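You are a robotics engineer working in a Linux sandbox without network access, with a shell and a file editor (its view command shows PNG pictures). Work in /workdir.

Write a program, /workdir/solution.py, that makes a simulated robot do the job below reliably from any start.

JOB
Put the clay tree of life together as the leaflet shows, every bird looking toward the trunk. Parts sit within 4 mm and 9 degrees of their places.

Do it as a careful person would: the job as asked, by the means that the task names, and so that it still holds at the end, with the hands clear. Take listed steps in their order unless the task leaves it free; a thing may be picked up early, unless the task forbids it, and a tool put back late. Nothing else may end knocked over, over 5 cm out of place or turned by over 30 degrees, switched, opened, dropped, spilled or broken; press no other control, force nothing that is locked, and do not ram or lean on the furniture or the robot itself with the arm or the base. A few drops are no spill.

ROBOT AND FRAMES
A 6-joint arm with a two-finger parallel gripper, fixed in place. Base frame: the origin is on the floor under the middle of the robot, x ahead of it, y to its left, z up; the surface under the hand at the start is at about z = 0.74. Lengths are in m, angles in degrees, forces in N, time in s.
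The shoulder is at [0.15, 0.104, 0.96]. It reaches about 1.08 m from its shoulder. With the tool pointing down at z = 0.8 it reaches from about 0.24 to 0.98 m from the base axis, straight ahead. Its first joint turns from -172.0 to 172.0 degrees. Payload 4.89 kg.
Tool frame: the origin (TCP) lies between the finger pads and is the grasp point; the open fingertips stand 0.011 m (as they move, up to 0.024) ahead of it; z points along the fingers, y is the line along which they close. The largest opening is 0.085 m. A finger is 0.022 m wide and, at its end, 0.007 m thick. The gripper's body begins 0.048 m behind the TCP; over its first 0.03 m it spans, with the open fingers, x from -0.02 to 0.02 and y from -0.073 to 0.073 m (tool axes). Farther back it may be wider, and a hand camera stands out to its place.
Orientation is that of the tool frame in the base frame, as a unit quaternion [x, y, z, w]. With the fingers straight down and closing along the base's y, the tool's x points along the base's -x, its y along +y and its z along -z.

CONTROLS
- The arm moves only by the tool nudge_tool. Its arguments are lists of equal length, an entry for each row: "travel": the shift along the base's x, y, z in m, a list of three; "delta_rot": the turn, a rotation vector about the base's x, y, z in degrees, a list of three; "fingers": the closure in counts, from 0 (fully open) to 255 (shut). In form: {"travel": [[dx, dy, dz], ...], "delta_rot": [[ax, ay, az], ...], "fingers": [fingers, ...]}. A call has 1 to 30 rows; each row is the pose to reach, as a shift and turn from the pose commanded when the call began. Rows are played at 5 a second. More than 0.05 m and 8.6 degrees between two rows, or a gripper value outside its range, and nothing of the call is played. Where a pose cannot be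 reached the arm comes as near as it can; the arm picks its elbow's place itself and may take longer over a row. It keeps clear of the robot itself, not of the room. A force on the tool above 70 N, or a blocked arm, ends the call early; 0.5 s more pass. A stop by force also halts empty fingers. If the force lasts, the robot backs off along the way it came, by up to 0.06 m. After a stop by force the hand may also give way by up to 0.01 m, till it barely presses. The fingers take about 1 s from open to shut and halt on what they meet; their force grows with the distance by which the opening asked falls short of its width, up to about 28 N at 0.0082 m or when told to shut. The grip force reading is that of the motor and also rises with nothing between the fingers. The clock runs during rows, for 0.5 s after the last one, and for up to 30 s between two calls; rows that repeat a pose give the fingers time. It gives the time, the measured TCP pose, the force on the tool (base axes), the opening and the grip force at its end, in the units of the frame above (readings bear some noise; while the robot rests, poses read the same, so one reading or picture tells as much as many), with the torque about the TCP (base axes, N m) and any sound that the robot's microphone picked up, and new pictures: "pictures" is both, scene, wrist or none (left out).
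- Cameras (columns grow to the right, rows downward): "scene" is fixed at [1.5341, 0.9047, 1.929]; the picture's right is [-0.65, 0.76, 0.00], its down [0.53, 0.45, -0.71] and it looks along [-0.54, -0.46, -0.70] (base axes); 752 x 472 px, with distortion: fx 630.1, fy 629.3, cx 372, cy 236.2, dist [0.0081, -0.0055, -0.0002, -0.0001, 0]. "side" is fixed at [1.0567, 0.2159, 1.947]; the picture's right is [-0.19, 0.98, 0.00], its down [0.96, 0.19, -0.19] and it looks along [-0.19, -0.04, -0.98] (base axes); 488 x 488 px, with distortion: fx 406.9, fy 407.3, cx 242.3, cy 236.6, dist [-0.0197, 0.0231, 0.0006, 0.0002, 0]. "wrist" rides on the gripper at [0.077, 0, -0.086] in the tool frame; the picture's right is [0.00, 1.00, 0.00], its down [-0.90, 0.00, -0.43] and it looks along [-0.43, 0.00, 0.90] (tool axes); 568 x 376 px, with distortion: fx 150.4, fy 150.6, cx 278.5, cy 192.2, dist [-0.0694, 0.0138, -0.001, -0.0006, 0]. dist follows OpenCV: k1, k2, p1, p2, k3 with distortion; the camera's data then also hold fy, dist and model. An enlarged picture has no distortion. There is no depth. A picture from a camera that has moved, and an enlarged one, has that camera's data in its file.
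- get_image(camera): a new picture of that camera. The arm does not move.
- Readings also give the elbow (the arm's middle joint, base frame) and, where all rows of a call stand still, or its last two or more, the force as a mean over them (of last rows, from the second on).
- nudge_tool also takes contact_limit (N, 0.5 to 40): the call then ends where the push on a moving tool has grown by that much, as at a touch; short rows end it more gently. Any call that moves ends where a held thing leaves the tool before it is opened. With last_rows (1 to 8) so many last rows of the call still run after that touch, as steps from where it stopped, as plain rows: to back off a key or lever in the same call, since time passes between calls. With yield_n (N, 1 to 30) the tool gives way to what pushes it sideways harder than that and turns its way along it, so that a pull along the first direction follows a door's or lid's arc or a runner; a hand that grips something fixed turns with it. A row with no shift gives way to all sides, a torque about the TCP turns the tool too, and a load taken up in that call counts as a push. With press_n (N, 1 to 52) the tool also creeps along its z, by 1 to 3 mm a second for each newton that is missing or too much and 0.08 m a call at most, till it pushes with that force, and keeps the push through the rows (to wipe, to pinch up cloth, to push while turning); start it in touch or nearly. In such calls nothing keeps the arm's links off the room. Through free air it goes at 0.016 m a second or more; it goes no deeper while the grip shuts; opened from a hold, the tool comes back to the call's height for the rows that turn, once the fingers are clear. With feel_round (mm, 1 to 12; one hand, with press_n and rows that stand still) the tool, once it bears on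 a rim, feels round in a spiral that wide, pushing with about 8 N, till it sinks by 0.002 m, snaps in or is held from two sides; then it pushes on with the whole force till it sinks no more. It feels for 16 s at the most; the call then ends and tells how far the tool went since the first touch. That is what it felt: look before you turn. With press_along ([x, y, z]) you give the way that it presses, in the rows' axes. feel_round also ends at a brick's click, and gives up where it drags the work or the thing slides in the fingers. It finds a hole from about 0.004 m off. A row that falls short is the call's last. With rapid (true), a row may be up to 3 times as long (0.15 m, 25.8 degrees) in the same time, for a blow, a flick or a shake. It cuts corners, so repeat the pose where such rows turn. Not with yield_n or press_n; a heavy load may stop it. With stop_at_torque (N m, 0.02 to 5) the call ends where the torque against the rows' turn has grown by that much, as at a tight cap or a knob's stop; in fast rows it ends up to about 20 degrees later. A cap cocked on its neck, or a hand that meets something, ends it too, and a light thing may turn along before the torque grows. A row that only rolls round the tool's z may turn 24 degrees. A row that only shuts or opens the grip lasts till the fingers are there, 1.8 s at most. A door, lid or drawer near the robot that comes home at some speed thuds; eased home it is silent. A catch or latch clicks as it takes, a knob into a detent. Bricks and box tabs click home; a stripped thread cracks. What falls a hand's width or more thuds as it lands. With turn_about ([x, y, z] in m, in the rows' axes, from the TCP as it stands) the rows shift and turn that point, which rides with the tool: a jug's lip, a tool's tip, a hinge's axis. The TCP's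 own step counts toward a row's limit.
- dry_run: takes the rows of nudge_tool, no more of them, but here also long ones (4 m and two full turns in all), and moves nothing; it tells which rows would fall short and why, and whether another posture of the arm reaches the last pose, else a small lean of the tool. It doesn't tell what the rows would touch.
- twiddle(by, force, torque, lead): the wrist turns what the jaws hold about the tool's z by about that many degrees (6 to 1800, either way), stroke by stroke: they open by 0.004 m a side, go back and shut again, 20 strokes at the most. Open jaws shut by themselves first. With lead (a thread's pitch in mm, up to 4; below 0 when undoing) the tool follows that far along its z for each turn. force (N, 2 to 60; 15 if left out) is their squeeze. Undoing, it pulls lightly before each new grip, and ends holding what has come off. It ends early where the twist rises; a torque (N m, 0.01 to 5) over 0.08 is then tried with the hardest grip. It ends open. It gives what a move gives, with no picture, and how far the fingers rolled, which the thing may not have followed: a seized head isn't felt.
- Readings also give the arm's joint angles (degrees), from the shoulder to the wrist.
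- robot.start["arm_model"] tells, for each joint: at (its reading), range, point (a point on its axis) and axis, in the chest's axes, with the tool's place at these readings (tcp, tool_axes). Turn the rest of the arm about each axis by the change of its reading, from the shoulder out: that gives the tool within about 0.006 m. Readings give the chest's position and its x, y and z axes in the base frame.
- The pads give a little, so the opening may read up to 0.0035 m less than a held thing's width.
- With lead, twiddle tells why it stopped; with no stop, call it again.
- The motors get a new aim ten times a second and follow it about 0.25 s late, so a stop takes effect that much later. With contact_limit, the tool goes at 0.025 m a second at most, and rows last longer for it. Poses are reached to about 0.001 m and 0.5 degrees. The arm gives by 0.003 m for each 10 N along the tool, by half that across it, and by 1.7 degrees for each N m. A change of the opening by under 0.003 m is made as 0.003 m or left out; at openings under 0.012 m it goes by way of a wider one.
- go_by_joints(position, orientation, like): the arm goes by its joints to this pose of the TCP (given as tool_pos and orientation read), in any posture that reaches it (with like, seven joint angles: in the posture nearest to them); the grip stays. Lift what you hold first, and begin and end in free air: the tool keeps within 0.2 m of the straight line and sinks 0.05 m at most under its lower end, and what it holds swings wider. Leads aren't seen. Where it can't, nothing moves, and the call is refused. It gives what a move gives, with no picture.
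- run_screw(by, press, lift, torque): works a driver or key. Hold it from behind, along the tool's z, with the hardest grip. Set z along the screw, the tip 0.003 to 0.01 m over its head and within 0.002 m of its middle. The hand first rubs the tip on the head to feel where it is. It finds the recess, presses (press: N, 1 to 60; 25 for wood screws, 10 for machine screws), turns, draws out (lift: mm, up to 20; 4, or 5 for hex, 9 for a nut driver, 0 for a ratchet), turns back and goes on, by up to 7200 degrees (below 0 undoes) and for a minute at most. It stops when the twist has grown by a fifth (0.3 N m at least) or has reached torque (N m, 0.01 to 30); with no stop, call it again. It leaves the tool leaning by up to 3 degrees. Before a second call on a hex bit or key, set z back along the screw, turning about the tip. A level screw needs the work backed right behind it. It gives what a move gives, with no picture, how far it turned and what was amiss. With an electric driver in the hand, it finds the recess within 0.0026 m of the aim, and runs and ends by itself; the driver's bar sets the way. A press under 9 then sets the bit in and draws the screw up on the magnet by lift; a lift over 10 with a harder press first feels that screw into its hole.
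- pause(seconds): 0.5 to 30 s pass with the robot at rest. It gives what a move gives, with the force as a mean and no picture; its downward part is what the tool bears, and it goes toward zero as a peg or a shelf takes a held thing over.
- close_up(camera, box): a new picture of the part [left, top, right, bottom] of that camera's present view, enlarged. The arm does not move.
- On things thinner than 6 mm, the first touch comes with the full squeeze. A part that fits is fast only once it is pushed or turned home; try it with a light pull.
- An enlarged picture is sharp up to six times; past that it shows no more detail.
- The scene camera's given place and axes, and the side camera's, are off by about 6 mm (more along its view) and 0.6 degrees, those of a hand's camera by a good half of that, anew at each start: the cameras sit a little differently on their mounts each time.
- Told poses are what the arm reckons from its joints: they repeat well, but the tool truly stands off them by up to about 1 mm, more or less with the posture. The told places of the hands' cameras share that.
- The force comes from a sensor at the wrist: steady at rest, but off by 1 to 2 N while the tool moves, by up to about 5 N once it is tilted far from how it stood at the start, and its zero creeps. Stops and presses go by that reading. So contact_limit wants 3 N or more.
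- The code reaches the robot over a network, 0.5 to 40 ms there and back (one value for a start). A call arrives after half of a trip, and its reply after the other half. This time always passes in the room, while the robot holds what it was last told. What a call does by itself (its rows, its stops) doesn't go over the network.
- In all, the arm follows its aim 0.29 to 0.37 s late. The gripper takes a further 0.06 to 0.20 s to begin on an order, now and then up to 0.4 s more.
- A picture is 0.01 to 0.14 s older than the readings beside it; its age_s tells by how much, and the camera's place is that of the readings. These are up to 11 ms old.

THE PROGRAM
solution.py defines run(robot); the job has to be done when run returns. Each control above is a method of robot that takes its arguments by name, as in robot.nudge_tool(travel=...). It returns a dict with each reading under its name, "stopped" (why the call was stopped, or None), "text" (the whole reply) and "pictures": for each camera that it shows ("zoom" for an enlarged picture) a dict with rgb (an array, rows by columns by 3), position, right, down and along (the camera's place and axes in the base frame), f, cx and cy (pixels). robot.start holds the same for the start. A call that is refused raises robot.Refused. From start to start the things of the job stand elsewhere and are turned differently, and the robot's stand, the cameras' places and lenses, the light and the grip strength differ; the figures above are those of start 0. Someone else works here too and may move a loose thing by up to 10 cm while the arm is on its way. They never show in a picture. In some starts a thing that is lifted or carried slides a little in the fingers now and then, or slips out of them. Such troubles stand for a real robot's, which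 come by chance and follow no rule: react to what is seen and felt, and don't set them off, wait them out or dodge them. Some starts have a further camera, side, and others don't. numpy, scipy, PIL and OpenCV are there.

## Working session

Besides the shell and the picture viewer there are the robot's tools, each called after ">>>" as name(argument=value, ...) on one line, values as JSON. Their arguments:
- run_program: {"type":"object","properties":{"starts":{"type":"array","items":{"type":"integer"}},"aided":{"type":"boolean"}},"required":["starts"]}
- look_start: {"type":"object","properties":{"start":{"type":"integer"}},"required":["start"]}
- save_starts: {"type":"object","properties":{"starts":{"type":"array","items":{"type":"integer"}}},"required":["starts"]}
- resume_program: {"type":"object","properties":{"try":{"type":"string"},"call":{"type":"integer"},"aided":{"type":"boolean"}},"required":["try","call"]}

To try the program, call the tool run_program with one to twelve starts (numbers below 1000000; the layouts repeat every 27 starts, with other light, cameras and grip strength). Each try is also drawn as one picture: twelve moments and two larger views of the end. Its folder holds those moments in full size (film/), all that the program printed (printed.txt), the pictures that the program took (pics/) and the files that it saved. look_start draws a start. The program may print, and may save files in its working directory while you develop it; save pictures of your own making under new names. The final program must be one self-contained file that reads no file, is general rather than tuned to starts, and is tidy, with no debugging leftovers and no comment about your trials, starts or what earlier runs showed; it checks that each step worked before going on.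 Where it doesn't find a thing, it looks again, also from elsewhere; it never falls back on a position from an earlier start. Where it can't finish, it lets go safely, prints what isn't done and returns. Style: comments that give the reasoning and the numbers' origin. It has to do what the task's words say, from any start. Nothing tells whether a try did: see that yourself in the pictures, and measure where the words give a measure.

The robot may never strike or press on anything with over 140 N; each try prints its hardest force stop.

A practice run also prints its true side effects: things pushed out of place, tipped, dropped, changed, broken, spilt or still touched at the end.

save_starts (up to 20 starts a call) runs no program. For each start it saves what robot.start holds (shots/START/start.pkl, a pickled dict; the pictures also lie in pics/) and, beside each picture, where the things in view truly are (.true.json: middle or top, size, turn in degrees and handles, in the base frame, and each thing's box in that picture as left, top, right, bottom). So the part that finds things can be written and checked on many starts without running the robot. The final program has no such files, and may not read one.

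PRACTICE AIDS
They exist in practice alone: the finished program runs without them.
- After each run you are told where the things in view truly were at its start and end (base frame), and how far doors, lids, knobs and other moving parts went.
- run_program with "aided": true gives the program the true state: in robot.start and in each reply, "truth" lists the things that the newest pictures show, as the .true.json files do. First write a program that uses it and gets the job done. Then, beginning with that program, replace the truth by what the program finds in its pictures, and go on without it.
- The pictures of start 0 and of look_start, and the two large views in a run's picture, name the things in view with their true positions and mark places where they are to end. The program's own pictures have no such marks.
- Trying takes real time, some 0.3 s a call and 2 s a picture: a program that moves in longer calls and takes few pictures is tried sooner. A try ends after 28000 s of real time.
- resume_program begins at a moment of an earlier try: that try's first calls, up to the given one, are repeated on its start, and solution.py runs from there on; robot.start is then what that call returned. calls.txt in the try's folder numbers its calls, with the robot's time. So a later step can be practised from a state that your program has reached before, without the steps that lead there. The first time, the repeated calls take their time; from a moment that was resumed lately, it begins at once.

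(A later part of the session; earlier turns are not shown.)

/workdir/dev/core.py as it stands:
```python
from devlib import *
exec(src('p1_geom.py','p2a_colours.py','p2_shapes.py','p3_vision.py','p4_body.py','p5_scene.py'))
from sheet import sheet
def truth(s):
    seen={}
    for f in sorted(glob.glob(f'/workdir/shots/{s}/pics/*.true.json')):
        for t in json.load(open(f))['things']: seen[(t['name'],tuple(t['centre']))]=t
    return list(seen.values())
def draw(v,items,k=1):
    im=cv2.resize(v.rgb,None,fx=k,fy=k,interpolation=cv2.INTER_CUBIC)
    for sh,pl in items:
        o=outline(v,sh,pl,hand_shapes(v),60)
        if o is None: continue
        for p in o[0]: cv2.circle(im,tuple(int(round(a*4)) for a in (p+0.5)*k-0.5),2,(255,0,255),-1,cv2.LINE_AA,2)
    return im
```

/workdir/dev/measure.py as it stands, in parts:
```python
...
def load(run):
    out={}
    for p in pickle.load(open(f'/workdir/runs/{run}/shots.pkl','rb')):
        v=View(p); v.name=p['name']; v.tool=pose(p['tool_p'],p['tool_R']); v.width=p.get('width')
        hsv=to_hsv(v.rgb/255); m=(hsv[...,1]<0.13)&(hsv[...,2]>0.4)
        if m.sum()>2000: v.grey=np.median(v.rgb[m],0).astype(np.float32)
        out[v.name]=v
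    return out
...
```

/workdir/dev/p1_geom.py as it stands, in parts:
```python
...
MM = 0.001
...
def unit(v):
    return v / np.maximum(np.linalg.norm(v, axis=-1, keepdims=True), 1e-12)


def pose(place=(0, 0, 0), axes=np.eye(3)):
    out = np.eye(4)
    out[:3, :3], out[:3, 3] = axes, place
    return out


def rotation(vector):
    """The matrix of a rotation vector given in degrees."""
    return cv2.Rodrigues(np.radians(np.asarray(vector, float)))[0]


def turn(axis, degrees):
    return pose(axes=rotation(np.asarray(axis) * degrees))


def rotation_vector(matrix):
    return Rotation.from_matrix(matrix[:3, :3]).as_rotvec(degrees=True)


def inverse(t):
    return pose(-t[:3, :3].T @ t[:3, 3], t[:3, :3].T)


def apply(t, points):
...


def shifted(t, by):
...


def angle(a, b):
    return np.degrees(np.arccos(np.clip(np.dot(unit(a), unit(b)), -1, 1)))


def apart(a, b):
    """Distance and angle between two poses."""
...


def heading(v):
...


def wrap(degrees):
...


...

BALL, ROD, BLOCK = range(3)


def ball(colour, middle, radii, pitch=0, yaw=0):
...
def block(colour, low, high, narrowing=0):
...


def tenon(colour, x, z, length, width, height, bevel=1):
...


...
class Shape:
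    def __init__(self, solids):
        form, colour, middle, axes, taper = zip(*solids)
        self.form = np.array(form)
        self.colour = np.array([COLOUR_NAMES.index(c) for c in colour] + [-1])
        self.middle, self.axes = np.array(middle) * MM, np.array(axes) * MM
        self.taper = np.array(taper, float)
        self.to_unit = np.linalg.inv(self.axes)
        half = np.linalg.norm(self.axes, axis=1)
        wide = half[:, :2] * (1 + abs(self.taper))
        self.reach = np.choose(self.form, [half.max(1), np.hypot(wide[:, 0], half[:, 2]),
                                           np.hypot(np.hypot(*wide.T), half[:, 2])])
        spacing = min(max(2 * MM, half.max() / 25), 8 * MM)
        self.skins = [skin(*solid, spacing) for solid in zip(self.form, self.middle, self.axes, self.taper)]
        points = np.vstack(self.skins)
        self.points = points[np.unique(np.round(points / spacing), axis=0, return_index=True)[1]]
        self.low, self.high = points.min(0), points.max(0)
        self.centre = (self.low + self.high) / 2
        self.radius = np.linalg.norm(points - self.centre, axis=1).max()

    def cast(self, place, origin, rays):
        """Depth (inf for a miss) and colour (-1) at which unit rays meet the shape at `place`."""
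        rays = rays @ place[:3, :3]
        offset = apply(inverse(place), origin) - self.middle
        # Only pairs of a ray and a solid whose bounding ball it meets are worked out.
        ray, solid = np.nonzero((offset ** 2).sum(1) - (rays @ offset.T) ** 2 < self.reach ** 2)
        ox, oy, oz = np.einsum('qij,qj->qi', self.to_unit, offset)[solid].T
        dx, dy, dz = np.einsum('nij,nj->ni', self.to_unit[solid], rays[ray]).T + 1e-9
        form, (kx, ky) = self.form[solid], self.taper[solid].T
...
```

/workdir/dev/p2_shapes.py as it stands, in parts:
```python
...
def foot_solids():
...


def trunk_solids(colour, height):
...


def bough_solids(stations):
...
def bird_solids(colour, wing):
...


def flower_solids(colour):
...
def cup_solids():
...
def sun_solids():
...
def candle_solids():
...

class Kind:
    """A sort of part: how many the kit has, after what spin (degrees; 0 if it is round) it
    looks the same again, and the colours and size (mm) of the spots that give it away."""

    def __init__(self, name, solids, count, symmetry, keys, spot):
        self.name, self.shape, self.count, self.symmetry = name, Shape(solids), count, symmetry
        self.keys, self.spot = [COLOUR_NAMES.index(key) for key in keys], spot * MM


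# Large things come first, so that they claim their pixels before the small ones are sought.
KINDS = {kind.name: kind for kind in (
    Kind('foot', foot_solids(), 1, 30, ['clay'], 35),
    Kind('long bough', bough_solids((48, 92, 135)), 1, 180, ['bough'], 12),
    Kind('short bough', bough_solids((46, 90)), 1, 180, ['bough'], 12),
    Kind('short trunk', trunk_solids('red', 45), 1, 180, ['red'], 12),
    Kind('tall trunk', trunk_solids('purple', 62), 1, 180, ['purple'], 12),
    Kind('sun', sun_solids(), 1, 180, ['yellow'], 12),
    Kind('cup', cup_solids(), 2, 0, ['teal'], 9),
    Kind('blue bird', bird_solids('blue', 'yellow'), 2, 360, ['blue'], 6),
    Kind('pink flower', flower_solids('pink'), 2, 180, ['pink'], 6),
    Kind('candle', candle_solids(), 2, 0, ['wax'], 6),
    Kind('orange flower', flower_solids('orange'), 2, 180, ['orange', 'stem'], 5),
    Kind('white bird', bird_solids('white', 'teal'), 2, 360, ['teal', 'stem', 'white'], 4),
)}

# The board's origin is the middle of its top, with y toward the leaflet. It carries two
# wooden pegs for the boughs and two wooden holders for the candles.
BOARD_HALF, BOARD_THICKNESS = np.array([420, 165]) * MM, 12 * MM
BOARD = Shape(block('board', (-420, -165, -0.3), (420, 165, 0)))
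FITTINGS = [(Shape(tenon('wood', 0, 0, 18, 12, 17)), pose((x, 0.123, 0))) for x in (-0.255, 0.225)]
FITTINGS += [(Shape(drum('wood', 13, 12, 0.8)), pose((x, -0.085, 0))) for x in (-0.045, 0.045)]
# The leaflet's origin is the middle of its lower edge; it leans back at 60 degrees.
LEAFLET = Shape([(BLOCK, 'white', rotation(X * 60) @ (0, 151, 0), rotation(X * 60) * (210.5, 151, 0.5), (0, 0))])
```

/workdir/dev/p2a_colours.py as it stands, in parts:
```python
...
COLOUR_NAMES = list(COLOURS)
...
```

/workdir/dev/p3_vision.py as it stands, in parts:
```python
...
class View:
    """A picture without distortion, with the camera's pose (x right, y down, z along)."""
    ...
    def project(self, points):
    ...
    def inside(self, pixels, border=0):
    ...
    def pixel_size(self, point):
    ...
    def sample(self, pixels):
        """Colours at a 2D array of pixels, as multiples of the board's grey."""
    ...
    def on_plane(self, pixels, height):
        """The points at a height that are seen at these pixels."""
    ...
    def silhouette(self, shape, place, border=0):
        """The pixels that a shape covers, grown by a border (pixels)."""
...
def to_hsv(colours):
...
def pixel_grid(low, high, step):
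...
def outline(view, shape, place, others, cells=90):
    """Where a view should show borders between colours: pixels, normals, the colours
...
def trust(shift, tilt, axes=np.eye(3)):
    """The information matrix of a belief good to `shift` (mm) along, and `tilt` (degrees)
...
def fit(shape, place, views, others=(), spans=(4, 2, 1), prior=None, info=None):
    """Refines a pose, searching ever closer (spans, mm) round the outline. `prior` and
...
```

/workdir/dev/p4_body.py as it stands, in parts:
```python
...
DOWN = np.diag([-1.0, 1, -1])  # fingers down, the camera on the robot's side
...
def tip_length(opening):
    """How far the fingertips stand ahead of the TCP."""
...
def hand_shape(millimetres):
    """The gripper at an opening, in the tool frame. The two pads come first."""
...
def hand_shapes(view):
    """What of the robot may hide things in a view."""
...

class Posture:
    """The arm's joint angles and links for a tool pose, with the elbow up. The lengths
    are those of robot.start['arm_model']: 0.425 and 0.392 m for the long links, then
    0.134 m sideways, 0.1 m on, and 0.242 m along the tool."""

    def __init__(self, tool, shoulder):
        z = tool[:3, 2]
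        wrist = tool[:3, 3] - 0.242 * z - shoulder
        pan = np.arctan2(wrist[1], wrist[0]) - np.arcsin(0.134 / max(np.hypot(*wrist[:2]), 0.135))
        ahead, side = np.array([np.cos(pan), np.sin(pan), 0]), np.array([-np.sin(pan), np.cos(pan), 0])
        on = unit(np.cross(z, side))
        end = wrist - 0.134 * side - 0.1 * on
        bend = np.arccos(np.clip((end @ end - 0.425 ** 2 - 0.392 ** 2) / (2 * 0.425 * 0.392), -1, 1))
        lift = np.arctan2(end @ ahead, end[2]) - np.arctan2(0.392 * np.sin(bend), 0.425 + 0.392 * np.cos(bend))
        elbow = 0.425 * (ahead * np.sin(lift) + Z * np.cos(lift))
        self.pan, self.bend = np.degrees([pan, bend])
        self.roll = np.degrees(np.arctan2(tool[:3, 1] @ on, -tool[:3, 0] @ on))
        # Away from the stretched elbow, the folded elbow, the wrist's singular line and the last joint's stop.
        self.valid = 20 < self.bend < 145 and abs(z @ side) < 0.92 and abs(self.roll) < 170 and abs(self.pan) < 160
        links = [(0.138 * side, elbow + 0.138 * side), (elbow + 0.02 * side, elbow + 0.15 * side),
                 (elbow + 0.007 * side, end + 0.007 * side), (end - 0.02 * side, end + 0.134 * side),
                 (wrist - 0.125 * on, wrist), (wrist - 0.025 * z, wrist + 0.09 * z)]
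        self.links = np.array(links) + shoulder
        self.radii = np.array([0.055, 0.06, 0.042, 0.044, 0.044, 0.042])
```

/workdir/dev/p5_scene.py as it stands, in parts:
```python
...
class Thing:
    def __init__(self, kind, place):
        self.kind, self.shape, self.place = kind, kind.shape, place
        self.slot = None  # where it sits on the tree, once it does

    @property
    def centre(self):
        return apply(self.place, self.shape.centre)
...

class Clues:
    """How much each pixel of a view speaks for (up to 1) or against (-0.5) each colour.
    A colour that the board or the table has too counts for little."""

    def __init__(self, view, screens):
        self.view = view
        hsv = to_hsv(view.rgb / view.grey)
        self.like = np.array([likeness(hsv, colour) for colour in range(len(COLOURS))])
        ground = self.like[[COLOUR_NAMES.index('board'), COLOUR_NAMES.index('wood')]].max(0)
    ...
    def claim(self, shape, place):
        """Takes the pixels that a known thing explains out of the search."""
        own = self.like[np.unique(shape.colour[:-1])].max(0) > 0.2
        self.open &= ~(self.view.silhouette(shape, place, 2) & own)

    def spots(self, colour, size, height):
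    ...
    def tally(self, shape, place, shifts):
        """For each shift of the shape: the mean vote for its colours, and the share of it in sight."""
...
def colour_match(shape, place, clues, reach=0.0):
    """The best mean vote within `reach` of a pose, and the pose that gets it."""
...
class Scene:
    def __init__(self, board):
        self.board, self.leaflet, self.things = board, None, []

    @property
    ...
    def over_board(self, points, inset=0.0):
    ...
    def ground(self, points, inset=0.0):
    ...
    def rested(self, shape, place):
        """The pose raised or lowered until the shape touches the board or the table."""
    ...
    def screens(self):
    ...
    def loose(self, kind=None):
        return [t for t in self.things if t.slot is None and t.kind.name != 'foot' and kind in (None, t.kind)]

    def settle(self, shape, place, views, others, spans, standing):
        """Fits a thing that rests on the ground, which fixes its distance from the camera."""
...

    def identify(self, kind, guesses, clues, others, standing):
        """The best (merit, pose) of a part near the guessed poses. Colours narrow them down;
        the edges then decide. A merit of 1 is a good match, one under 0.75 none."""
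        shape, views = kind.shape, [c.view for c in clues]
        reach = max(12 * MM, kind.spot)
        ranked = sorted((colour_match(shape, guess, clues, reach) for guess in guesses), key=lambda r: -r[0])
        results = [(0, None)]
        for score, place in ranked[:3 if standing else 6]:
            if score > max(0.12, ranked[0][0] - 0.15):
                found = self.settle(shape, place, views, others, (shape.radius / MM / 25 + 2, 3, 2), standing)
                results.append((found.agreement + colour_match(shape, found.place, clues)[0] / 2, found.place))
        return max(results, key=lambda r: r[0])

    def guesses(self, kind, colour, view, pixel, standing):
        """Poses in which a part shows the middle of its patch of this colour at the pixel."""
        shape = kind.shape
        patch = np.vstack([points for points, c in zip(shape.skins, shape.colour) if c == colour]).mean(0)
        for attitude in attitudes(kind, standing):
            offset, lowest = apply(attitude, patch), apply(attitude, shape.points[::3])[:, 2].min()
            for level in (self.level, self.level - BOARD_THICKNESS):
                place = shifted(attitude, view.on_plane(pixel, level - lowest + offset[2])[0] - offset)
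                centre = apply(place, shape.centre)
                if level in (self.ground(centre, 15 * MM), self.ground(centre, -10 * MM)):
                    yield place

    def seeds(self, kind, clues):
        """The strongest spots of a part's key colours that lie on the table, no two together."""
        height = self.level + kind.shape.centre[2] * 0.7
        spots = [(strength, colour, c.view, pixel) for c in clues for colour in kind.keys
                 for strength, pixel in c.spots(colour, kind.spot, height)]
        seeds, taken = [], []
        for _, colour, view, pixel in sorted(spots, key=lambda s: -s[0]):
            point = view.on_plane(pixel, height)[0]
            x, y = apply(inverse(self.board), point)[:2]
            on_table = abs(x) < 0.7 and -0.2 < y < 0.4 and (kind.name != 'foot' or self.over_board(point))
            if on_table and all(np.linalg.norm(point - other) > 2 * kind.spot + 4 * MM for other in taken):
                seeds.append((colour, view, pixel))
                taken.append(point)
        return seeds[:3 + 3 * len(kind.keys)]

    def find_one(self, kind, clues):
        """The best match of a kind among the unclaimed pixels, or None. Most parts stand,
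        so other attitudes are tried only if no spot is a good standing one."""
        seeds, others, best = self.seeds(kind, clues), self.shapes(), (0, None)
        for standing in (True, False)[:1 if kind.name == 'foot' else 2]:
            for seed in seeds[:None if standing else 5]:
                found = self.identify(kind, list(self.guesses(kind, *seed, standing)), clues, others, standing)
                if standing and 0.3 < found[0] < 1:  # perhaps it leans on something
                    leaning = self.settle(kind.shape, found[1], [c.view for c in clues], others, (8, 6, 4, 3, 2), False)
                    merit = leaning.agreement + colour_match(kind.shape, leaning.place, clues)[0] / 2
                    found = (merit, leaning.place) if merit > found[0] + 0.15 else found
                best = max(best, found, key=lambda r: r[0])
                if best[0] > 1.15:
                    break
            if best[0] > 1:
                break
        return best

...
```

```bash
cd /workdir/dev; python - <<'E'
s=open('p4_body.py').read()
s=s[:s.index("class Posture:")]+'''class Posture:
    """The arm's joint angles and links for a tool pose, with the elbow up. The lengths are
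    those of the arm model: 0.425 and 0.392 m for the long links, then 0.134 m sideways,
    0.1 m on, and 0.242 m along the tool."""

    RADII = np.array([0.055, 0.06, 0.042, 0.044, 0.044, 0.042])  # of the links, as seen in pictures

    def __init__(self, tool, shoulder):
        z = tool[:3, 2]
        wrist = tool[:3, 3] - 0.242 * z - shoulder
        pan = np.arctan2(wrist[1], wrist[0]) - np.arcsin(0.134 / max(np.hypot(*wrist[:2]), 0.135))
        ahead, side = np.array([np.cos(pan), np.sin(pan), 0]), np.array([-np.sin(pan), np.cos(pan), 0])
        pitch = np.arctan2(z @ ahead, -z[2])
        on, across = ahead * np.cos(pitch) + Z * np.sin(pitch), np.arcsin(np.clip(z @ side, -1, 1))
        end = wrist - 0.134 * side - 0.1 * on
        bend = np.arccos(np.clip((end @ end - 0.425 ** 2 - 0.392 ** 2) / (2 * 0.425 * 0.392), -1, 1))
        lift = np.arctan2(end @ ahead, end[2]) - np.arctan2(0.392 * np.sin(bend), 0.425 + 0.392 * np.cos(bend))
        roll = np.arctan2(tool[:3, 1] @ on, -tool[:3, 0] @ on)
        self.angles = np.degrees([pan, lift, bend, pitch, across, roll])
        # This keeps it off the joints' stops, the stretched elbow and the wrist's singular line.
        self.valid = np.all(abs(self.angles - (0, 10, 82, 0, 0, 0)) < (160, 85, 63, 80, 66, 169))
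        elbow = 0.425 * (ahead * np.sin(lift) + Z * np.cos(lift))
        self.links = shoulder + np.array([
            (0.138 * side, elbow + 0.138 * side), (elbow + 0.02 * side, elbow + 0.15 * side),
            (elbow + 0.007 * side, end + 0.007 * side), (end - 0.02 * side, end + 0.134 * side),
            (wrist - 0.125 * on, wrist), (wrist - 0.025 * z, wrist + 0.09 * z)])


def tool_at(angles, shoulder):
    """The tool pose for a Posture's angles."""
    pan, lift, bend, pitch, across, roll = angles
    wrist = turn(Z, pan) @ turn(Y, lift) @ pose((0, 0.134, 0.425)) @ turn(Y, bend) @ pose((0, 0, 0.392))
    wrist = wrist @ turn(Y, -lift - bend - pitch) @ pose((0.1, 0, 0)) @ turn(X, across)
    return shifted(wrist @ pose((0, 0, -0.242), DOWN) @ turn(Z, roll), shoulder)
'''
open('p4_body.py','w').write(s)

s=open('p1_geom.py').read()
s=s.replace('''    def cast(self''','''    def gap(self, points):
        """The least distance from points (in the shape's frame) to a shape made of blocks."""
        half = np.linalg.norm(self.axes, axis=1)
        directions = (self.axes / half[:, None]).transpose(1, 0, 2).reshape(3, -1)
        along = points @ directions - np.einsum('qi,qij->qj', self.middle, self.axes / half[:, None]).ravel()
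        outside = np.maximum(abs(along) - half.ravel(), 0) ** 2
        return np.sqrt((outside[:, 0::3] + outside[:, 1::3] + outside[:, 2::3]).min(initial=1))

    def cast(self''')
s=s.replace('''        self.radius = np.linalg.norm(points - self.centre, axis=1).max()
''','''        self.radius = np.linalg.norm(points - self.centre, axis=1).max()
        self.corners = (CORNERS @ self.axes.transpose(0, 2, 1) + self.middle[:, None]).reshape(-1, 3)
''')
s=s.replace("BALL, ROD, BLOCK = range(3)\n","BALL, ROD, BLOCK = range(3)\nCORNERS = np.array(list(itertools.product((-1, 1), repeat=3)))\n")
s=s.replace('''def angle(a, b):''','''def between(a, b, share):
    """The pose that share of the way from a to b."""
    turned = rotation(rotation_vector(b[:3, :3] @ a[:3, :3].T) * share)
    return pose(a[:3, 3] + (b[:3, 3] - a[:3, 3]) * share, turned @ a[:3, :3])


def angle(a, b):''')
open('p1_geom.py','w').write(s)

s=open('p2_shapes.py').read()
s=s[:s.index("class Kind:")]+'''class Kind:
    """A sort of part: how many the kit has, after what spin (degrees; 0 if it is round) it
    looks the same again, the colours and size (mm) of the spots that give it away, and
    the holds that it offers."""

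    def __init__(self, name, solids, count, symmetry, keys, spot, holds):
        self.name, self.shape, self.count, self.symmetry = name, Shape(solids), count, symmetry
        self.keys, self.spot, self.holds = [COLOUR_NAMES.index(key) for key in keys], spot * MM, holds


# A hold: the height (mm) at which the pads meet the part, how far their tips reach past
# that, the part's width there, the directions of closing (degrees off the part's y, either
# way), a cost, and how the part behaves. It stays put in a FIRM hold, which may be used on
# the tree, and in a PINCH between two points; it turns toward the pads in a SWIVEL.
FIRM, PINCH, SWIVEL = range(3)
ANY = range(0, 91, 15)
STEM_HOLDS = [(11, 5, 18, [0], 0, FIRM), (11, 5, 18, [15], 0.3, SWIVEL),
              (11, 5, 18, [30], 0.8, SWIVEL), (11, 5, 18, [42], 1.4, SWIVEL)]
BIRD_HOLDS = STEM_HOLDS + [(34, 12, 43, [90], 0.8, PINCH)]
FLOWER_HOLDS = STEM_HOLDS + [(29, 7, 32, [90], 0.6, PINCH), (29, 7, 11, [0], 1, PINCH)]
SUN_HOLDS = [(44, 12, 14.2, [0], 0, FIRM), (13, 6, 32, [0, 15], 0.3, FIRM), (11, 5, 32, [90], 0.5, PINCH),
             (44, 12, 14.2, [15, 30], 1, SWIVEL), (44, 12, 14.2, [42], 1.6, SWIVEL), (44, 8, 64, [90], 1.5, PINCH)]
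BOUGH_HOLDS = [(39, 5, 12, [0], 0, FIRM), (39, 5, 18, [90], 0.4, FIRM), (20, 8, 36, [0, 15, 30, 45], 0.5, FIRM)]


def trunk_holds(height):
    return [(height - 14, 10, 34, ANY, 0, FIRM), (height + 9, 5, 12, [0], 0.3, FIRM),
            (height + 9, 5, 18, [90], 0.5, FIRM)]


# Large things come first, so that they claim their pixels before the small ones are sought.
KINDS = {kind.name: kind for kind in (
    Kind('foot', foot_solids(), 1, 30, ['clay'], 35, []),
    Kind('long bough', bough_solids((48, 92, 135)), 1, 180, ['bough'], 12, BOUGH_HOLDS),
    Kind('short bough', bough_solids((46, 90)), 1, 180, ['bough'], 12, BOUGH_HOLDS),
    Kind('short trunk', trunk_solids('red', 45), 1, 180, ['red'], 12, trunk_holds(45)),
    Kind('tall trunk', trunk_solids('purple', 62), 1, 180, ['purple'], 12, trunk_holds(62)),
    Kind('sun', sun_solids(), 1, 180, ['yellow'], 12, SUN_HOLDS),
    Kind('cup', cup_solids(), 2, 0, ['teal'], 9, [(18, 8, 28, ANY, 0, FIRM)]),
    Kind('blue bird', bird_solids('blue', 'yellow'), 2, 360, ['blue'], 6, BIRD_HOLDS),
    Kind('pink flower', flower_solids('pink'), 2, 180, ['pink'], 6, FLOWER_HOLDS),
    Kind('candle', candle_solids(), 2, 0, ['wax'], 6, [(50, 8, 14, ANY, 0, FIRM), (36, 8, 14, ANY, 0.5, FIRM)]),
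    Kind('orange flower', flower_solids('orange'), 2, 180, ['orange', 'stem'], 5, FLOWER_HOLDS),
    Kind('white bird', bird_solids('white', 'teal'), 2, 360, ['teal', 'stem', 'white'], 4, BIRD_HOLDS),
)}

'''+s[s.index("# The board's origin"):]+'''

class Slot:
    """A place on the tree: `x` and `z` (mm) on the part below, over a joint `depth` deep."""

    def __init__(self, kind, parent, x, z, depth):
        self.kind, self.parent, self.depth, self.thing = KINDS[kind], parent, depth * MM, None
        # A part on the +x side is turned round, so that every bird looks toward the trunk.
        self.offset = pose((x * MM, 0, z * MM)) @ turn(Z, 180 * (x > 0))

    def seat(self):
        """The pose that its part is to have: on the real part below, if that is there yet."""
        below = self.parent.thing.place if self.parent.thing else self.parent.seat()
        return below @ self.offset


def leaflet_steps(root):
    """The slots in the order of the leaflet's steps 2 to 10; step 1 is the foot."""
    def pair(kind, parent, x):
        return [Slot(kind, parent, side * x, 24, 12) for side in (-1, 1)]

    short_trunk = Slot('short trunk', root, 0, 42, 17)
    long_bough = Slot('long bough', short_trunk, 0, 45, 17)
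    cups = pair('cup', long_bough, 135)
    tall_trunk = Slot('tall trunk', long_bough, 0, 30, 17)
    short_bough = Slot('short bough', tall_trunk, 0, 62, 17)
    return ([short_trunk, long_bough] + pair('pink flower', long_bough, 48) + pair('blue bird', long_bough, 92)
            + cups + [tall_trunk, short_bough] + pair('orange flower', short_bough, 46)
            + pair('white bird', short_bough, 90) + [Slot('sun', short_bough, 0, 30, 17)]
            + [Slot('candle', cup, 0, 16, 14) for cup in cups])
'''
open('p2_shapes.py','w').write(s)

s=open('p5_scene.py').read()
s=s.replace('''        self.open &= ~(self.view.silhouette(shape, place, 2) & own)
''','''        own = np.uint8(self.view.silhouette(shape, place, 2) & own)
        self.open &= cv2.dilate(own, np.ones((3, 3), np.uint8)) == 0  # with its blurred border
''')
a=s.index("    def identify("); b=s.index("    def guesses(")
s=s[:a]+'''    def judge(self, shape, place, clues, others, spans, standing):
        """(merit, pose) after a fit. The merit adds up matching edges and colours: a true
        part gets about 0.8 to 1.4, a chance match under 0.7."""
        found = self.settle(shape, place, [c.view for c in clues], others, spans, standing)
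        centre = apply(found.place, shape.centre)
        for thing in self.things:  # two things cannot fill the same space
            if np.linalg.norm(apply(thing.place, thing.shape.points) - centre, axis=1).min() < 5 * MM:
                return 0, None
        edges = found.agreement * min(1, found.count / 120)
        return edges + colour_match(shape, found.place, clues)[0] / 2, found.place

    def identify(self, kind, guesses, clues, standing):
        """The best (merit, pose) near the guessed poses. Colours narrow them down for the fit."""
        shape, others = kind.shape, self.shapes()
        ranked = [colour_match(shape, guess, clues, max(12 * MM, kind.spot)) for guess in guesses]
        ranked.sort(key=lambda r: -r[0])
        spans = (shape.radius / MM / 25 + 2, 3, 2)
        best = highest(self.judge(shape, place, clues, others, spans, standing)
                       for score, place in ranked[:3 if standing else 6] if score > max(0.12, ranked[0][0] - 0.15))
        if standing and 0.3 < best[0] < 1 and kind.name != 'foot':  # perhaps it leans on something
            leaning = self.judge(shape, best[1], clues, others, (8, 6, 4, 3, 2), False)
            best = leaning if leaning[0] > best[0] + 0.15 else best
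        return best

'''+s[b:]
s=s[:s.index("    def find_one(")]+'''    def find_one(self, kind, clues, near=None):
        """The best (merit, pose) of a kind among the unclaimed pixels. Most parts stand,
        so other attitudes are tried only if no spot is a good standing one."""
        seeds, best = self.seeds(kind, clues, near), (0, None)
        for standing in (True, False)[:1 if kind.name == 'foot' else 2]:
            for seed in seeds[:None if standing else 5]:
                found = self.identify(kind, list(self.guesses(kind, *seed, standing)), clues, standing)
                best = highest([best, found])
                if best[0] > 1.15:
                    break
            if best[0] > 1 and angle(best[1][:3, 2], Z) < 2:
                break
        return best

    def clues(self, views):
        """Clues in which the known things have claimed their pixels."""
        clues = [Clues(view, self.screens()) for view in views]
        for thing, c in itertools.product(self.things + self.phantoms, clues):
            c.claim(thing.shape, thing.place)
        return clues

    def missing(self):
        return [kind for kind in KINDS.values() for _ in range(kind.count - sum(t.kind is kind for t in self.things))]

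    def search(self, views, kinds):
        """Adds a part of each of these kinds, if one can be seen in the views."""
        clues = self.clues(views)
        for kind in kinds:
            merit, place = self.find_one(kind, clues)
            if merit > 0.68:
                thing = Thing(kind, place)
                # One view cannot tell the attitude of a part that lies, nor its level at the board's edge.
                thing.doubtful = merit < 0.8 or thing.tilt > 2 or not self.over_board(place[:3, 3], 8 * MM)
                self.things.append(thing)
                for c in clues:
                    c.claim(kind.shape, place)

    def drop_vanished(self, views):
        """Forgets the loose things whose places are in sight and show other colours."""
        clues = [Clues(view, self.screens()) for view in views]
        for thing, c in itertools.product([t for t in self.things if t.slot], clues):
            c.open &= ~c.view.silhouette(thing.shape, thing.place)
        for thing in self.loose():
            seen = sum(c.tally(thing.shape, thing.place, np.zeros((1, 3)))[1, 0] for c in clues)
            edges = fit(thing.shape, thing.place, views, self.shapes(thing), (2,), info=trust(1, 2)).agreement
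            if seen > 0.5 and edges + colour_match(thing.shape, thing.place, clues, 1.5 * MM)[0] / 2 < 0.65:
                self.things.remove(thing)

    def has_stranger(self, view, extra=()):
        """Whether something coloured is on the board where nothing should be."""
        hsv = to_hsv(view.rgb / view.grey)
        odd = (hsv[..., 1] > 0.3) & (hsv[..., 2] > 0.2)
        odd &= view.silhouette(BOARD, self.board) & ~view.silhouette(BOARD_RIM, self.board)
        pixel = view.pixel_size(view.on_plane(view.size / 2, self.level)[0])
        for shape, place in self.shapes() + list(extra) + hand_shapes(view):
            odd &= ~view.silhouette(shape, place, 5 * MM / pixel + 2)
        odd = cv2.morphologyEx(np.uint8(odd), cv2.MORPH_OPEN, np.ones((3, 3), np.uint8))
        return odd.sum() * (pixel / MM) ** 2 > 80  # mm^2; the least part shows about 150


def find_board(views, level):
    """The board's rough pose, or None: the rectangle that is grey inside and not around it,
    on a map of the table's plane with 6 mm cells."""
    cell, half = 6 * MM, 190
    grid = pixel_grid((-half, -half), (half + 1, half + 1), 1) * cell + (0.5, 0)
    points = np.dstack([grid, np.full(grid.shape[:2], level)])
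    total, weight = np.zeros((2,) + grid.shape[:2], np.float32)
    for view in views:
        pixels = view.project(points)
        hsv = to_hsv(view.sample(pixels))
        seen = view.inside(pixels, 2) & (hsv[..., 2] > 0.35)
        total += seen * np.clip((0.24 - hsv[..., 1]) / 0.06, -1, 1)
        weight += seen
    grey, size = total / np.maximum(weight, 1), np.int32(np.round(2 * BOARD_HALF / cell))

    def best_at(yaw):
        matrix = cv2.getRotationMatrix2D((half, half), float(yaw), 1)
        turned = cv2.warpAffine(grey, matrix, grey.shape)
        inner, outer = (cv2.boxFilter(turned, -1, tuple(size + extra), normalize=False) for extra in (0, 8))
        score = inner / size.prod() - (outer - inner) / ((size + 8).prod() - size.prod())
        row, column = np.unravel_index(score.argmax(), score.shape)
        middle = (cv2.invertAffineTransform(matrix) @ (column, row, 1) - half) * cell + (0.5, 0)
        return score.max(), pose((*middle, level)) @ turn(Z, yaw)

    score, board = highest(best_at(yaw) for yaw in np.arange(0, 180, 1.5))
    if score < 0.9:  # 2 would be a perfect match
        return None
    return board @ turn(Z, 180 * (board[:2, 1] @ board[:2, 3] > 0))  # with y toward the robot


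def board_grey(views, board):
    return np.median(np.vstack([view.rgb[view.silhouette(BOARD, board)] for view in views]), 0).astype(np.float32)


def find_leaflet(views, board):
    """The best fit of the leaflet along the board's near edge."""
    info = trust((50, 20, 0.3), (0.05, 0.05, 3), board)
    fits = [fit(LEAFLET, board @ pose((x, 0.197, -0.009)), views, (), (25, 12, 5), info=info)
            for x in np.arange(-0.2, 0.21, 0.04)]
    return max(fits, key=lambda found: found.agreement)


def tenon_direction(foot, views):
    """The foot's leaves repeat every 30 degrees. Of these six ways, the tenon lies in the
    one whose edges and creases show the strongest shading."""
    probe = Shape(tenon('clay', 0, 43, 18, 12, 16) + block('wood', (-8, -5, 58), (8, 5, 59.05)))

    def shading(place):
        steps = []
        for view in views:
            found = outline(view, probe, place, hand_shapes(view))
            if found is not None:
                pixels, normals = found[:2]
                near, far = view.sample(np.array([pixels - 2 * normals, pixels + 2 * normals]))
                steps.append(np.minimum(abs(near - far).sum(1), 0.4).mean())
        return sum(steps)

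    return max((foot @ turn(Z, spin) for spin in range(0, 180, 30)), key=shading)
'''
s=s.replace("    def seeds(self, kind, clues):","    def seeds(self, kind, clues, near):")
s=s.replace("            if on_table and all(","            if near is not None and np.linalg.norm((point - near)[:2]) > kind.shape.radius + 25 * MM:\n                continue\n            if on_table and all(")
s=s.replace("self.board, self.leaflet, self.things = board, None, []","self.board, self.leaflet, self.things = board, None, []\n        self.phantoms = []  # chance matches that a closer look did not bear out")
s=s.replace("        self.slot = None  # where it sits on the tree, once it does\n","        self.slot = None  # where it sits on the tree, once it does\n        self.doubtful = False  # whether it needs a closer look before it is taken\n        self.views = []  # such closer looks\n")
s=s.replace("class Clues:",'''def highest(results):
    """The best of some (merit, pose) pairs."""
    return max(results, key=lambda result: result[0], default=(0, None))


class Clues:''')
s=s.replace("if t.slot is None and t.kind.name != 'foot' and kind in","if t.slot is None and t.kind.holds and kind in")
open('p5_scene.py','w').write(s)
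s=open('p2_shapes.py').read()
s=s.replace("FITTINGS = [(Shape(tenon","BOARD_RIM = Shape([solid for side in (-1, 1) for solid in\n                   block('board', (-428, 165 * side - 8, -1), (428, 165 * side + 8, 0))\n                   + block('board', (420 * side - 8, -173, -1), (420 * side + 8, 173, 0))])\nFITTINGS = [(Shape(tenon")
open('p2_shapes.py','w').write(s)
E
cat > p6_plan.py <<'E'


# ---------------------------------------------------------------------------
# Planning: clearances, routes, viewpoints and grasps
# ---------------------------------------------------------------------------

LIFT = 90 * MM  # clears the tallest loose part (79 mm), wherever it may have been moved to
SNUG = 1.5 * MM  # the least clearance accepted beside the fingers


class Room:
    """Clearances between the robot and the things in a scene."""

    CAP = 22 * MM  # more room than this is all the same

    def __init__(self, scene, shoulder, skip=(), extra=()):
        self.scene, self.shoulder = scene, shoulder
        shapes = scene.shapes(*skip) + list(extra)
        # The leaflet is measured less well than the parts, so a copy 6 mm before it pads it.
        shapes += [(shape, place @ pose((0, -5 * MM, 3 * MM))) for shape, place in scene.screens()]
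        self.cloud = np.vstack([apply(place, shape.points) for shape, place in shapes]).astype(np.float32)
        self.cloud = self.cloud[np.argsort(-self.cloud[:, 2])]
        self.depths, self.known = -self.cloud[:, 2], {}

    def above(self, height):
        return self.cloud[:np.searchsorted(self.depths, np.float32(-height))]

    def around(self, shape, place):
        """The points that come near a shape's box, in the shape's frame."""
        points = self.above(apply(place, shape.centre + CORNERS * (shape.high - shape.centre))[:, 2].min() - self.CAP)
        local = apply(np.float32(inverse(place)), points)
        x, y, z = (abs(local - shape.centre) < shape.high - shape.centre + self.CAP).T
        return local[x & y & z]

    def for_arm(self, posture):
        """The links' clearance, less 10 mm for the roughness of their model."""
        gaps = [posture.links[3:, :, 2].min() - 0.045 - self.scene.level]
        for (start, end), radius in zip(posture.links, posture.RADII):
            points = self.above(min(start[2], end[2]) - radius - self.CAP - 10 * MM) - start
            share = np.clip(points @ (end - start) / np.sum((end - start) ** 2), 0, 1)
            gaps.append(np.sqrt(((points - share[:, None] * (end - start)) ** 2).sum(1).min(initial=1)) - radius)
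        return min(gaps) - 10 * MM

    def at(self, tool, opening, held=None):
        """The least clearance at a pose; below 0 if the arm cannot take it. `held` is the
        shape in the hand and its pose in the tool frame."""
        posture = Posture(tool, self.shoulder)
        if not posture.valid:
            return -1
        hand = hand_shape(round(opening / MM))
        corners = apply(tool, hand.corners)
        gap = min((corners[:, 2] - self.scene.ground(corners, -1.5 * MM)).min() + 0.5 * MM, self.CAP)
        if gap > 0:
            gap = min(gap, hand.gap(self.around(hand, tool)))
        if gap > 0:
            gap = min(gap, self.for_arm(posture))
        if gap > 0 and held:
            shape, points = held[0], self.around(held[0], tool @ held[1])
            outside = np.maximum(np.maximum(shape.low - points, points - shape.high), 0)
            gap = min(gap, np.linalg.norm(outside, axis=1).min(initial=1))
        return gap

    def along(self, tool, opening, way):
        """The least clearance between a pose and the end of a shift from it."""
        key = np.round(np.r_[tool[:3].ravel(), opening, way] * 2000).astype(int).tobytes()
        if key not in self.known:
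            gap = self.CAP
            for share in (0, 1, 0.1, 0.22, 0.38, 0.56, 0.77):
                if gap >= SNUG:
                    gap = min(gap, self.at(shifted(tool, way * share), opening))
            self.known[key] = gap
        return self.known[key]

    def lowest(self, tool, opening, held=None):
        """The height over the board of the lowest point of the hand and its load."""
        heights = [apply(tool, hand_shape(round(opening / MM)).corners)[:, 2].min()]
        heights += [apply(tool @ held[1], held[0].points[::5])[:, 2].min()] if held else []
        return min(heights) - self.scene.level

    def route(self, start, goal, opening, held):
        """Closely spaced poses from start to goal, or None. The joints move evenly, which
        keeps them in range, while the shoulder lifts the arm as far as is needed."""
        first, last = (Posture(tool, self.shoulder).angles for tool in (start, goal))
        ends = [0.7 * self.at(tool, opening, held) - 0.5 * MM for tool in (start, goal)]
        floor = min([self.lowest(tool, opening, held) for tool in (start, goal)] + [LIFT]) - 6 * MM
        share = np.linspace(0, 1, 121)[:, None]
        for rise in (0, 2, 5, 9, 14, 20, 28, 38, 50):
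            angles = first + (last - first) * share ** 2 * (3 - 2 * share)
            angles[:, 1:2] -= rise * np.sin(np.pi * share)
            path = [tool_at(a, self.shoulder) for a in angles]
            gone = np.cumsum([0] + [np.dot(apart(a, b), (1, 2 * MM)) for a, b in zip(path, path[1:])])
            # Near its ends a route may be as tight as they are.
            need = np.minimum(np.minimum(ends[0] + 0.15 * gone, ends[1] + 0.15 * (gone[-1] - gone)), 20 * MM)
            checks = np.unique(gone // (15 * MM), return_index=True)[1][1:]
            if all(self.lowest(path[i], opening, held) > floor and self.at(path[i], opening, held) > max(need[i], 0)
                   for i in checks[np.argsort(checks % 7)]):
                return path[:-1] + [goal]
        return None

    def viewpoints(self, point, distance, azimuth, zenith, camera, opening):
        """Tool poses from which the point is in sight, nearest to a wanted direction first.
        The point is put 18 degrees off the tool's axis: there the fingers do not hide it."""
        options = [(abs(turned) / 45 + abs(lean - zenith) / 15 + 2 * abs(scale - 1), turned, lean, scale)
                   for turned in range(-165, 181, 15) for lean in range(5, 61, 5) for scale in (1, 1.2, 1.45)]
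        for _, turned, lean, scale in sorted(options):
            frame = rotation(Z * (azimuth + turned + 180))
            axes, toward_eye = frame @ rotation(Y * (18 - lean)) @ DOWN, frame @ rotation(Y * -lean) @ Z
            tool = pose(point + toward_eye * distance * scale - axes @ camera, axes)
            if self.lowest(tool, opening) > LIFT and self.at(tool, opening) > 15 * MM:
                yield tool


class Grasp:
    """A pose of the tool in a part's frame. The tool is turned by `azimuth` about the part's
    axis and pitched about its own y; a pitch above 0 raises the camera's side."""

    def __init__(self, shape, hold, azimuth, pitch, depth, aside, cost):
        height, _, width, _, _, self.manner = hold
        axes = rotation(Z * azimuth) @ rotation(Y * pitch) @ DOWN
        self.shape, self.width, self.azimuth, self.pitch, self.cost = shape, width * MM, azimuth, pitch, cost
        self.tool = pose(Z * height * MM - axes @ (aside * MM, 0, tip_length(self.width) - depth * MM), axes)
        # On the tree the camera has to look down on the joint, not along the bough.
        self.for_tree = self.manner == FIRM and -15 <= pitch <= 40

    @functools.cached_property
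    def opening(self):
        """The opening that passes the part with 4.5 mm to spare on each side; None if the
        hand would meet the part anywhere but at the hold."""
        x, y, z = abs(apply(inverse(self.tool), self.shape.points).T - [[0], [0], [1]])
        points = apply(inverse(self.tool), self.shape.points)
        passed = (points[:, 2] < tip_length(self.width)) & (x < 30 * MM) & (y < self.width / 2 + 16 * MM)
        if self.manner != SWIVEL:
            shut = hand_shape(round(self.width / MM) + 3)
            return self.width + 9 * MM if shut.gap(points) > 0.5 * MM else None
        return max(2 * y[passed].max(), self.width) + 9 * MM


@functools.lru_cache(None)
def grasps(kind):
    """All grasps of a kind, the best first: upright, with the part in the middle of the pads.
    Taking it with a corner of the pads keeps a pitched hand off the ground."""
    found = []
    for hold in kind.holds:
        _, depth, _, directions, cost, _ = hold
        azimuths = sorted({(side * d + back) % 360 for d in directions for side in (1, -1) for back in (0, 180)})
        for azimuth, pitch in itertools.product(azimuths, (0, -10, 10, -20, 20, -30, 30, -40, 40, -50, 50, 55, -60, 60)):
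            pads = [(depth, 0, 0)] + [(4, 0, 0.4), (4, 4, 0.6), (4, -4, 0.6), (3, 7.5, 1), (3, -7.5, 1)] * (abs(pitch) > 15)
            found += [Grasp(kind.shape, hold, azimuth, pitch, deep, aside, cost + abs(pitch) / 30 + extra)
                      for deep, aside, extra in pads]
    return sorted(found, key=lambda grasp: grasp.cost)


class Move:
    """How a thing gets to a goal pose: the grasp, and the way out of its present place."""

    def __init__(self, cost, thing, grasp, way, goal):
        self.cost, self.thing, self.grasp, self.way, self.goal = cost, thing, grasp, way, goal


def crowding(gap):
    """The cost of a clearance; none from 4 mm on."""
    return np.inf if gap < SNUG else max(4 - gap / MM, 0) * 0.6


class Planner:
    """Plans moves of one thing. `skip` and `extra` turn the scene into a later one."""

    def __init__(self, scene, shoulder, thing, skip=(), extra=()):
        self.scene, self.shoulder, self.thing = scene, shoulder, thing
        self.with_it = Room(scene, shoulder, skip, extra)
        self.without = Room(scene, shoulder, (thing, *skip), extra)

    def access(self, grasp):
        """(cost, way) of getting at the thing: from straight above or, if something hangs
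        over it, along the fingers."""
        tool = self.thing.place @ grasp.tool
        if not Posture(tool, self.shoulder).valid or grasp.opening is None:
            return np.inf, None
        shut = self.without.at(tool, grasp.width)
        ways = [(0, Z * (LIFT + self.scene.level - self.scene.ground(self.thing.centre, 10 * MM)))]
        ways += [(2, 0.11 * unit(Z * 0.2 - tool[:3, 2]))] * (angle(tool[:3, 2], -Z) > 15)
        for extra, way in ways * (shut >= SNUG):
            gap = min(shut, self.with_it.along(tool, grasp.opening, way))
            held = (self.thing.shape, inverse(grasp.tool))
            if gap >= SNUG and self.without.at(shifted(tool, way), grasp.width, held) > SNUG:
                return extra + crowding(gap), way
        return np.inf, None

    def best(self, goals, rise, usable=lambda grasp: True, limit=np.inf):
        """The cheapest move, or None. `goals` gives the (cost, pose) pairs open to a grasp."""
        best = None
        for grasp in filter(usable, grasps(self.thing.kind)):
            if grasp.cost >= limit:
                break
            cost, way = self.access(grasp)
            if way is None:
                continue
            roll = Posture(self.thing.place @ grasp.tool, self.shoulder).angles[5]
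            cost += grasp.cost + abs(roll) / 900
            for extra, goal in goals(grasp):
                tool = goal @ grasp.tool
                total = cost + extra + abs(Posture(tool, self.shoulder).angles[5] - roll) / 900
                if total < limit:
                    gap = self.without.along(tool, grasp.opening, Z * rise(grasp))
                    total += crowding(min(gap, self.without.at(tool, grasp.width)) if gap >= SNUG else gap)
                if total < limit:
                    best, limit = Move(total, self.thing, grasp, way, goal), total - 0.05
        return best

    def onto_tree(self, slot):
        """A move straight into the slot. The goal is given as a pose on the tree as it stands."""
        kind, seat = self.thing.kind, slot.seat()

        def goals(grasp):
            first = 0 if kind.symmetry else -grasp.azimuth  # a round part goes on with the fingers beside the bough
            return [(0, seat @ turn(Z, first + back)) for back in range(0, 360, kind.symmetry or 180)]

        return self.best(goals, lambda grasp: hover_height(kind, grasp), lambda grasp: grasp.for_tree, 3.5)

    def free_spots(self, radius, count=4):
        """Places on the board with room all round, in easy reach and not under the boughs to come."""
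        points = apply(self.scene.board, np.insert(pixel_grid((-0.38, -0.12), (0.39, 0.13), 0.02).reshape(-1, 2), 2, 0, 1))
        free = cKDTree(self.without.cloud[::4, :2]).query(points[:, :2])[0]
        foot = next(t.place for t in self.scene.things if t.kind.name == 'foot')
        x, y, _ = abs(apply(inverse(foot), points).T)
        beside_tree = np.hypot(np.maximum(x - 0.15, 0), y)
        reach = np.linalg.norm((points - self.shoulder)[:, :2], axis=1)
        merit = (np.minimum(free - radius, 0.05) + np.minimum(beside_tree, 0.13) / 2 - np.maximum(reach - 0.72, 0) / 3
                 - np.linalg.norm(points - self.thing.centre, axis=1) / 50)
        spots = []
        for i in np.argsort(-merit):
            if free[i] > radius + 12 * MM and beside_tree[i] > 0.065 and len(spots) < count:
                spots += [points[i]] * all(np.linalg.norm(points[i] - other) > 0.07 for other in spots)
        return spots

    def stands_free(self, place):
        points = apply(place, self.thing.shape.points[::7])
        return np.isinf(self.footprints.query(points[:, :2], distance_upper_bound=12 * MM)[0]).all()

    @functools.cached_property
    def footprints(self):
        return cKDTree(self.without.cloud[::3, :2])

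    def onto_board(self):
        """A move that stands the thing upright at a free spot, to be taken anew from there."""
        bough = 'bough' in self.thing.kind.name
        spots = self.free_spots(18 * MM if bough else np.hypot(*self.thing.shape.points[:, :2].T).max(), 8 if bough else 4)

        @functools.lru_cache(None)
        def goals(azimuth):
            places = [(rank / 10, pose(spot) @ turn(Z, yaw - azimuth))
                      for rank, spot in enumerate(spots) for yaw in range(0, 360, 15 if bough else 45)]
            return [(cost, place) for cost, place in places if not bough or self.stands_free(place)]

        return self.best(lambda grasp: goals(grasp.azimuth), lambda grasp: LIFT)

    def turned_over_board(self):
        """A move that lays a lying thing down again where, and turned so that, it can be stood up."""
        thing, start = self.thing, self.thing.place
        for spot, yaw in itertools.product(self.free_spots(thing.shape.radius, 2), (0, 90, 270, 180, 45, 315)):
            goal = turn(Z, heading(self.shoulder - spot) + yaw - heading(start[:3, 2])) @ pose(axes=start[:3, :3])
            goal = self.scene.rested(thing.shape, shifted(goal, spot - apply(goal, thing.shape.centre)))
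            move = self.best(lambda grasp: [(0, goal)], lambda grasp: LIFT, lambda grasp: grasp.manner != SWIVEL)
            if move:
                there = Thing(thing.kind, goal)
                if Planner(self.scene, self.shoulder, there, [thing], [(thing.shape, goal)]).onto_board():
                    return move
        return None

    def can_grasp(self, limit=np.inf):
        return any(grasp.cost + self.access(grasp)[0] < limit for grasp in grasps(self.thing.kind) if grasp.cost < limit)


def hover_height(kind, grasp):
    """How far over its seat a part waits: above its neighbours (45 mm), and so high that
    the fingers are clear of it when they come back there."""
    return max(52 * MM, kind.shape.high[2] - apply(grasp.tool, Z * tip_length(grasp.width))[2] + 14 * MM)
E
python - <<'E'
s=open('/workdir/dev/p6_plan.py').read()
s=s.replace('''        x, y, z = abs(apply(inverse(self.tool), self.shape.points).T - [[0], [0], [1]])
        points = apply(inverse(self.tool), self.shape.points)
        passed = (points[:, 2] < tip_length(self.width)) & (x < 30 * MM) & (y < self.width / 2 + 16 * MM)
        if self.manner != SWIVEL:
            shut = hand_shape(round(self.width / MM) + 3)
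            return self.width + 9 * MM if shut.gap(points) > 0.5 * MM else None
        return''','''        points = apply(inverse(self.tool), self.shape.points)
        if self.manner != SWIVEL:
            shut = hand_shape(round(self.width / MM) + 3)
            return self.width + 9 * MM if shut.gap(points) > 0.5 * MM else None
        x, y = abs(points[:, :2].T)
        passed = (points[:, 2] < tip_length(self.width)) & (x < 30 * MM) & (y < self.width / 2 + 16 * MM)
        return''')
open('/workdir/dev/p6_plan.py','w').write(s)
E
sed -i "s/'p5_scene.py'))/'p5_scene.py','p6_plan.py'))/" core.py
cat > t_scenes.py <<'E'
from core import *
D=pickle.load(open('boards.pkl','rb')); out={}
for s in map(int,sys.argv[2:]):
    pl,corr,b=D[s]; V=[]; F=[]
    for p in pickle.load(open(f'/workdir/runs/006_start{s}/shots.pkl','rb')):
        if p['name'].startswith('st_') or p['name'].startswith('foot'):
            v=View(p,pose(p['tool_p'],p['tool_R']),0.085); v.camera=v.told@corr; (V if p['name'][0]=='s' else F).append(v)
    S=pickle.load(open(f'/workdir/shots/{s}/start.pkl','rb'))
    t0=time.time(); rb=find_board([View(p) for k,p in S['pictures'].items() if k!='wrist'],0.752); t1=time.time()-t0
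    b[2,3]=0.752; sc=Scene(b); g=board_grey(V,b)
    for v in V+F: v.grey=g
    sc.leaflet=find_leaflet(V,b).place
    sc.search(V,sc.missing()); ft=tenon_direction(pl@turn(Z,60),F); sc.things[0].place=ft
    print(s,'board',np.round(apart(rb,b),3),round(t1,1),'foot yaw',round(wrap(heading(ft[:3,0])-heading(pl[:3,0]))),len(sc.things),[(t.kind.name,round(t.tilt)) for t in sc.things if t.doubtful])
    out[s]=(b,sc.leaflet,[(t.kind.name,t.place) for t in sc.things])
pickle.dump(out,open(sys.argv[1],'wb'))
E
export OMP_NUM_THREADS=1 OPENBLAS_NUM_THREADS=1; python t_scenes.py sa.pkl 0 2 3 4 8 & python t_scenes.py sb.pkl 9 10 11 12 13; wait
```

```text
0 board [0.017 0.222] 0.2 foot yaw 180 18 [('white bird', 0)]
2 board [0.009 0.14 ] 0.2 foot yaw 180 18 [('cup', 115)]
3 board [0.007 0.31 ] 0.2 foot yaw 180 18 [('foot', 0), ('tall trunk', 0), ('sun', 2)]
4 board [0.015 0.951] 0.1 foot yaw 180 18 [('orange flower', 99), ('orange flower', 0)]
8 board [0.014 0.91 ] 0.2 foot yaw -180 18 [('tall trunk', 0), ('white bird', 97)]
9 board [0.009 0.23 ] 0.2 foot yaw 180 18 [('sun', 103)]
10 board [0.004 0.071] 0.2 foot yaw 180 18 [('pink flower', 0), ('candle', 0), ('orange flower', 0), ('white bird', 0)]
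11 board [0.01  0.279] 0.2 foot yaw -180 18 [('tall trunk', 0), ('white bird', 0)]
12 board [0.01  0.268] 0.2 foot yaw 180 18 [('sun', 102)]
13 board [0.003 0.069] 0.2 foot yaw -180 18 [('short bough', 21), ('cup', 0), ('blue bird', 0), ('pink flower', 0)]
```

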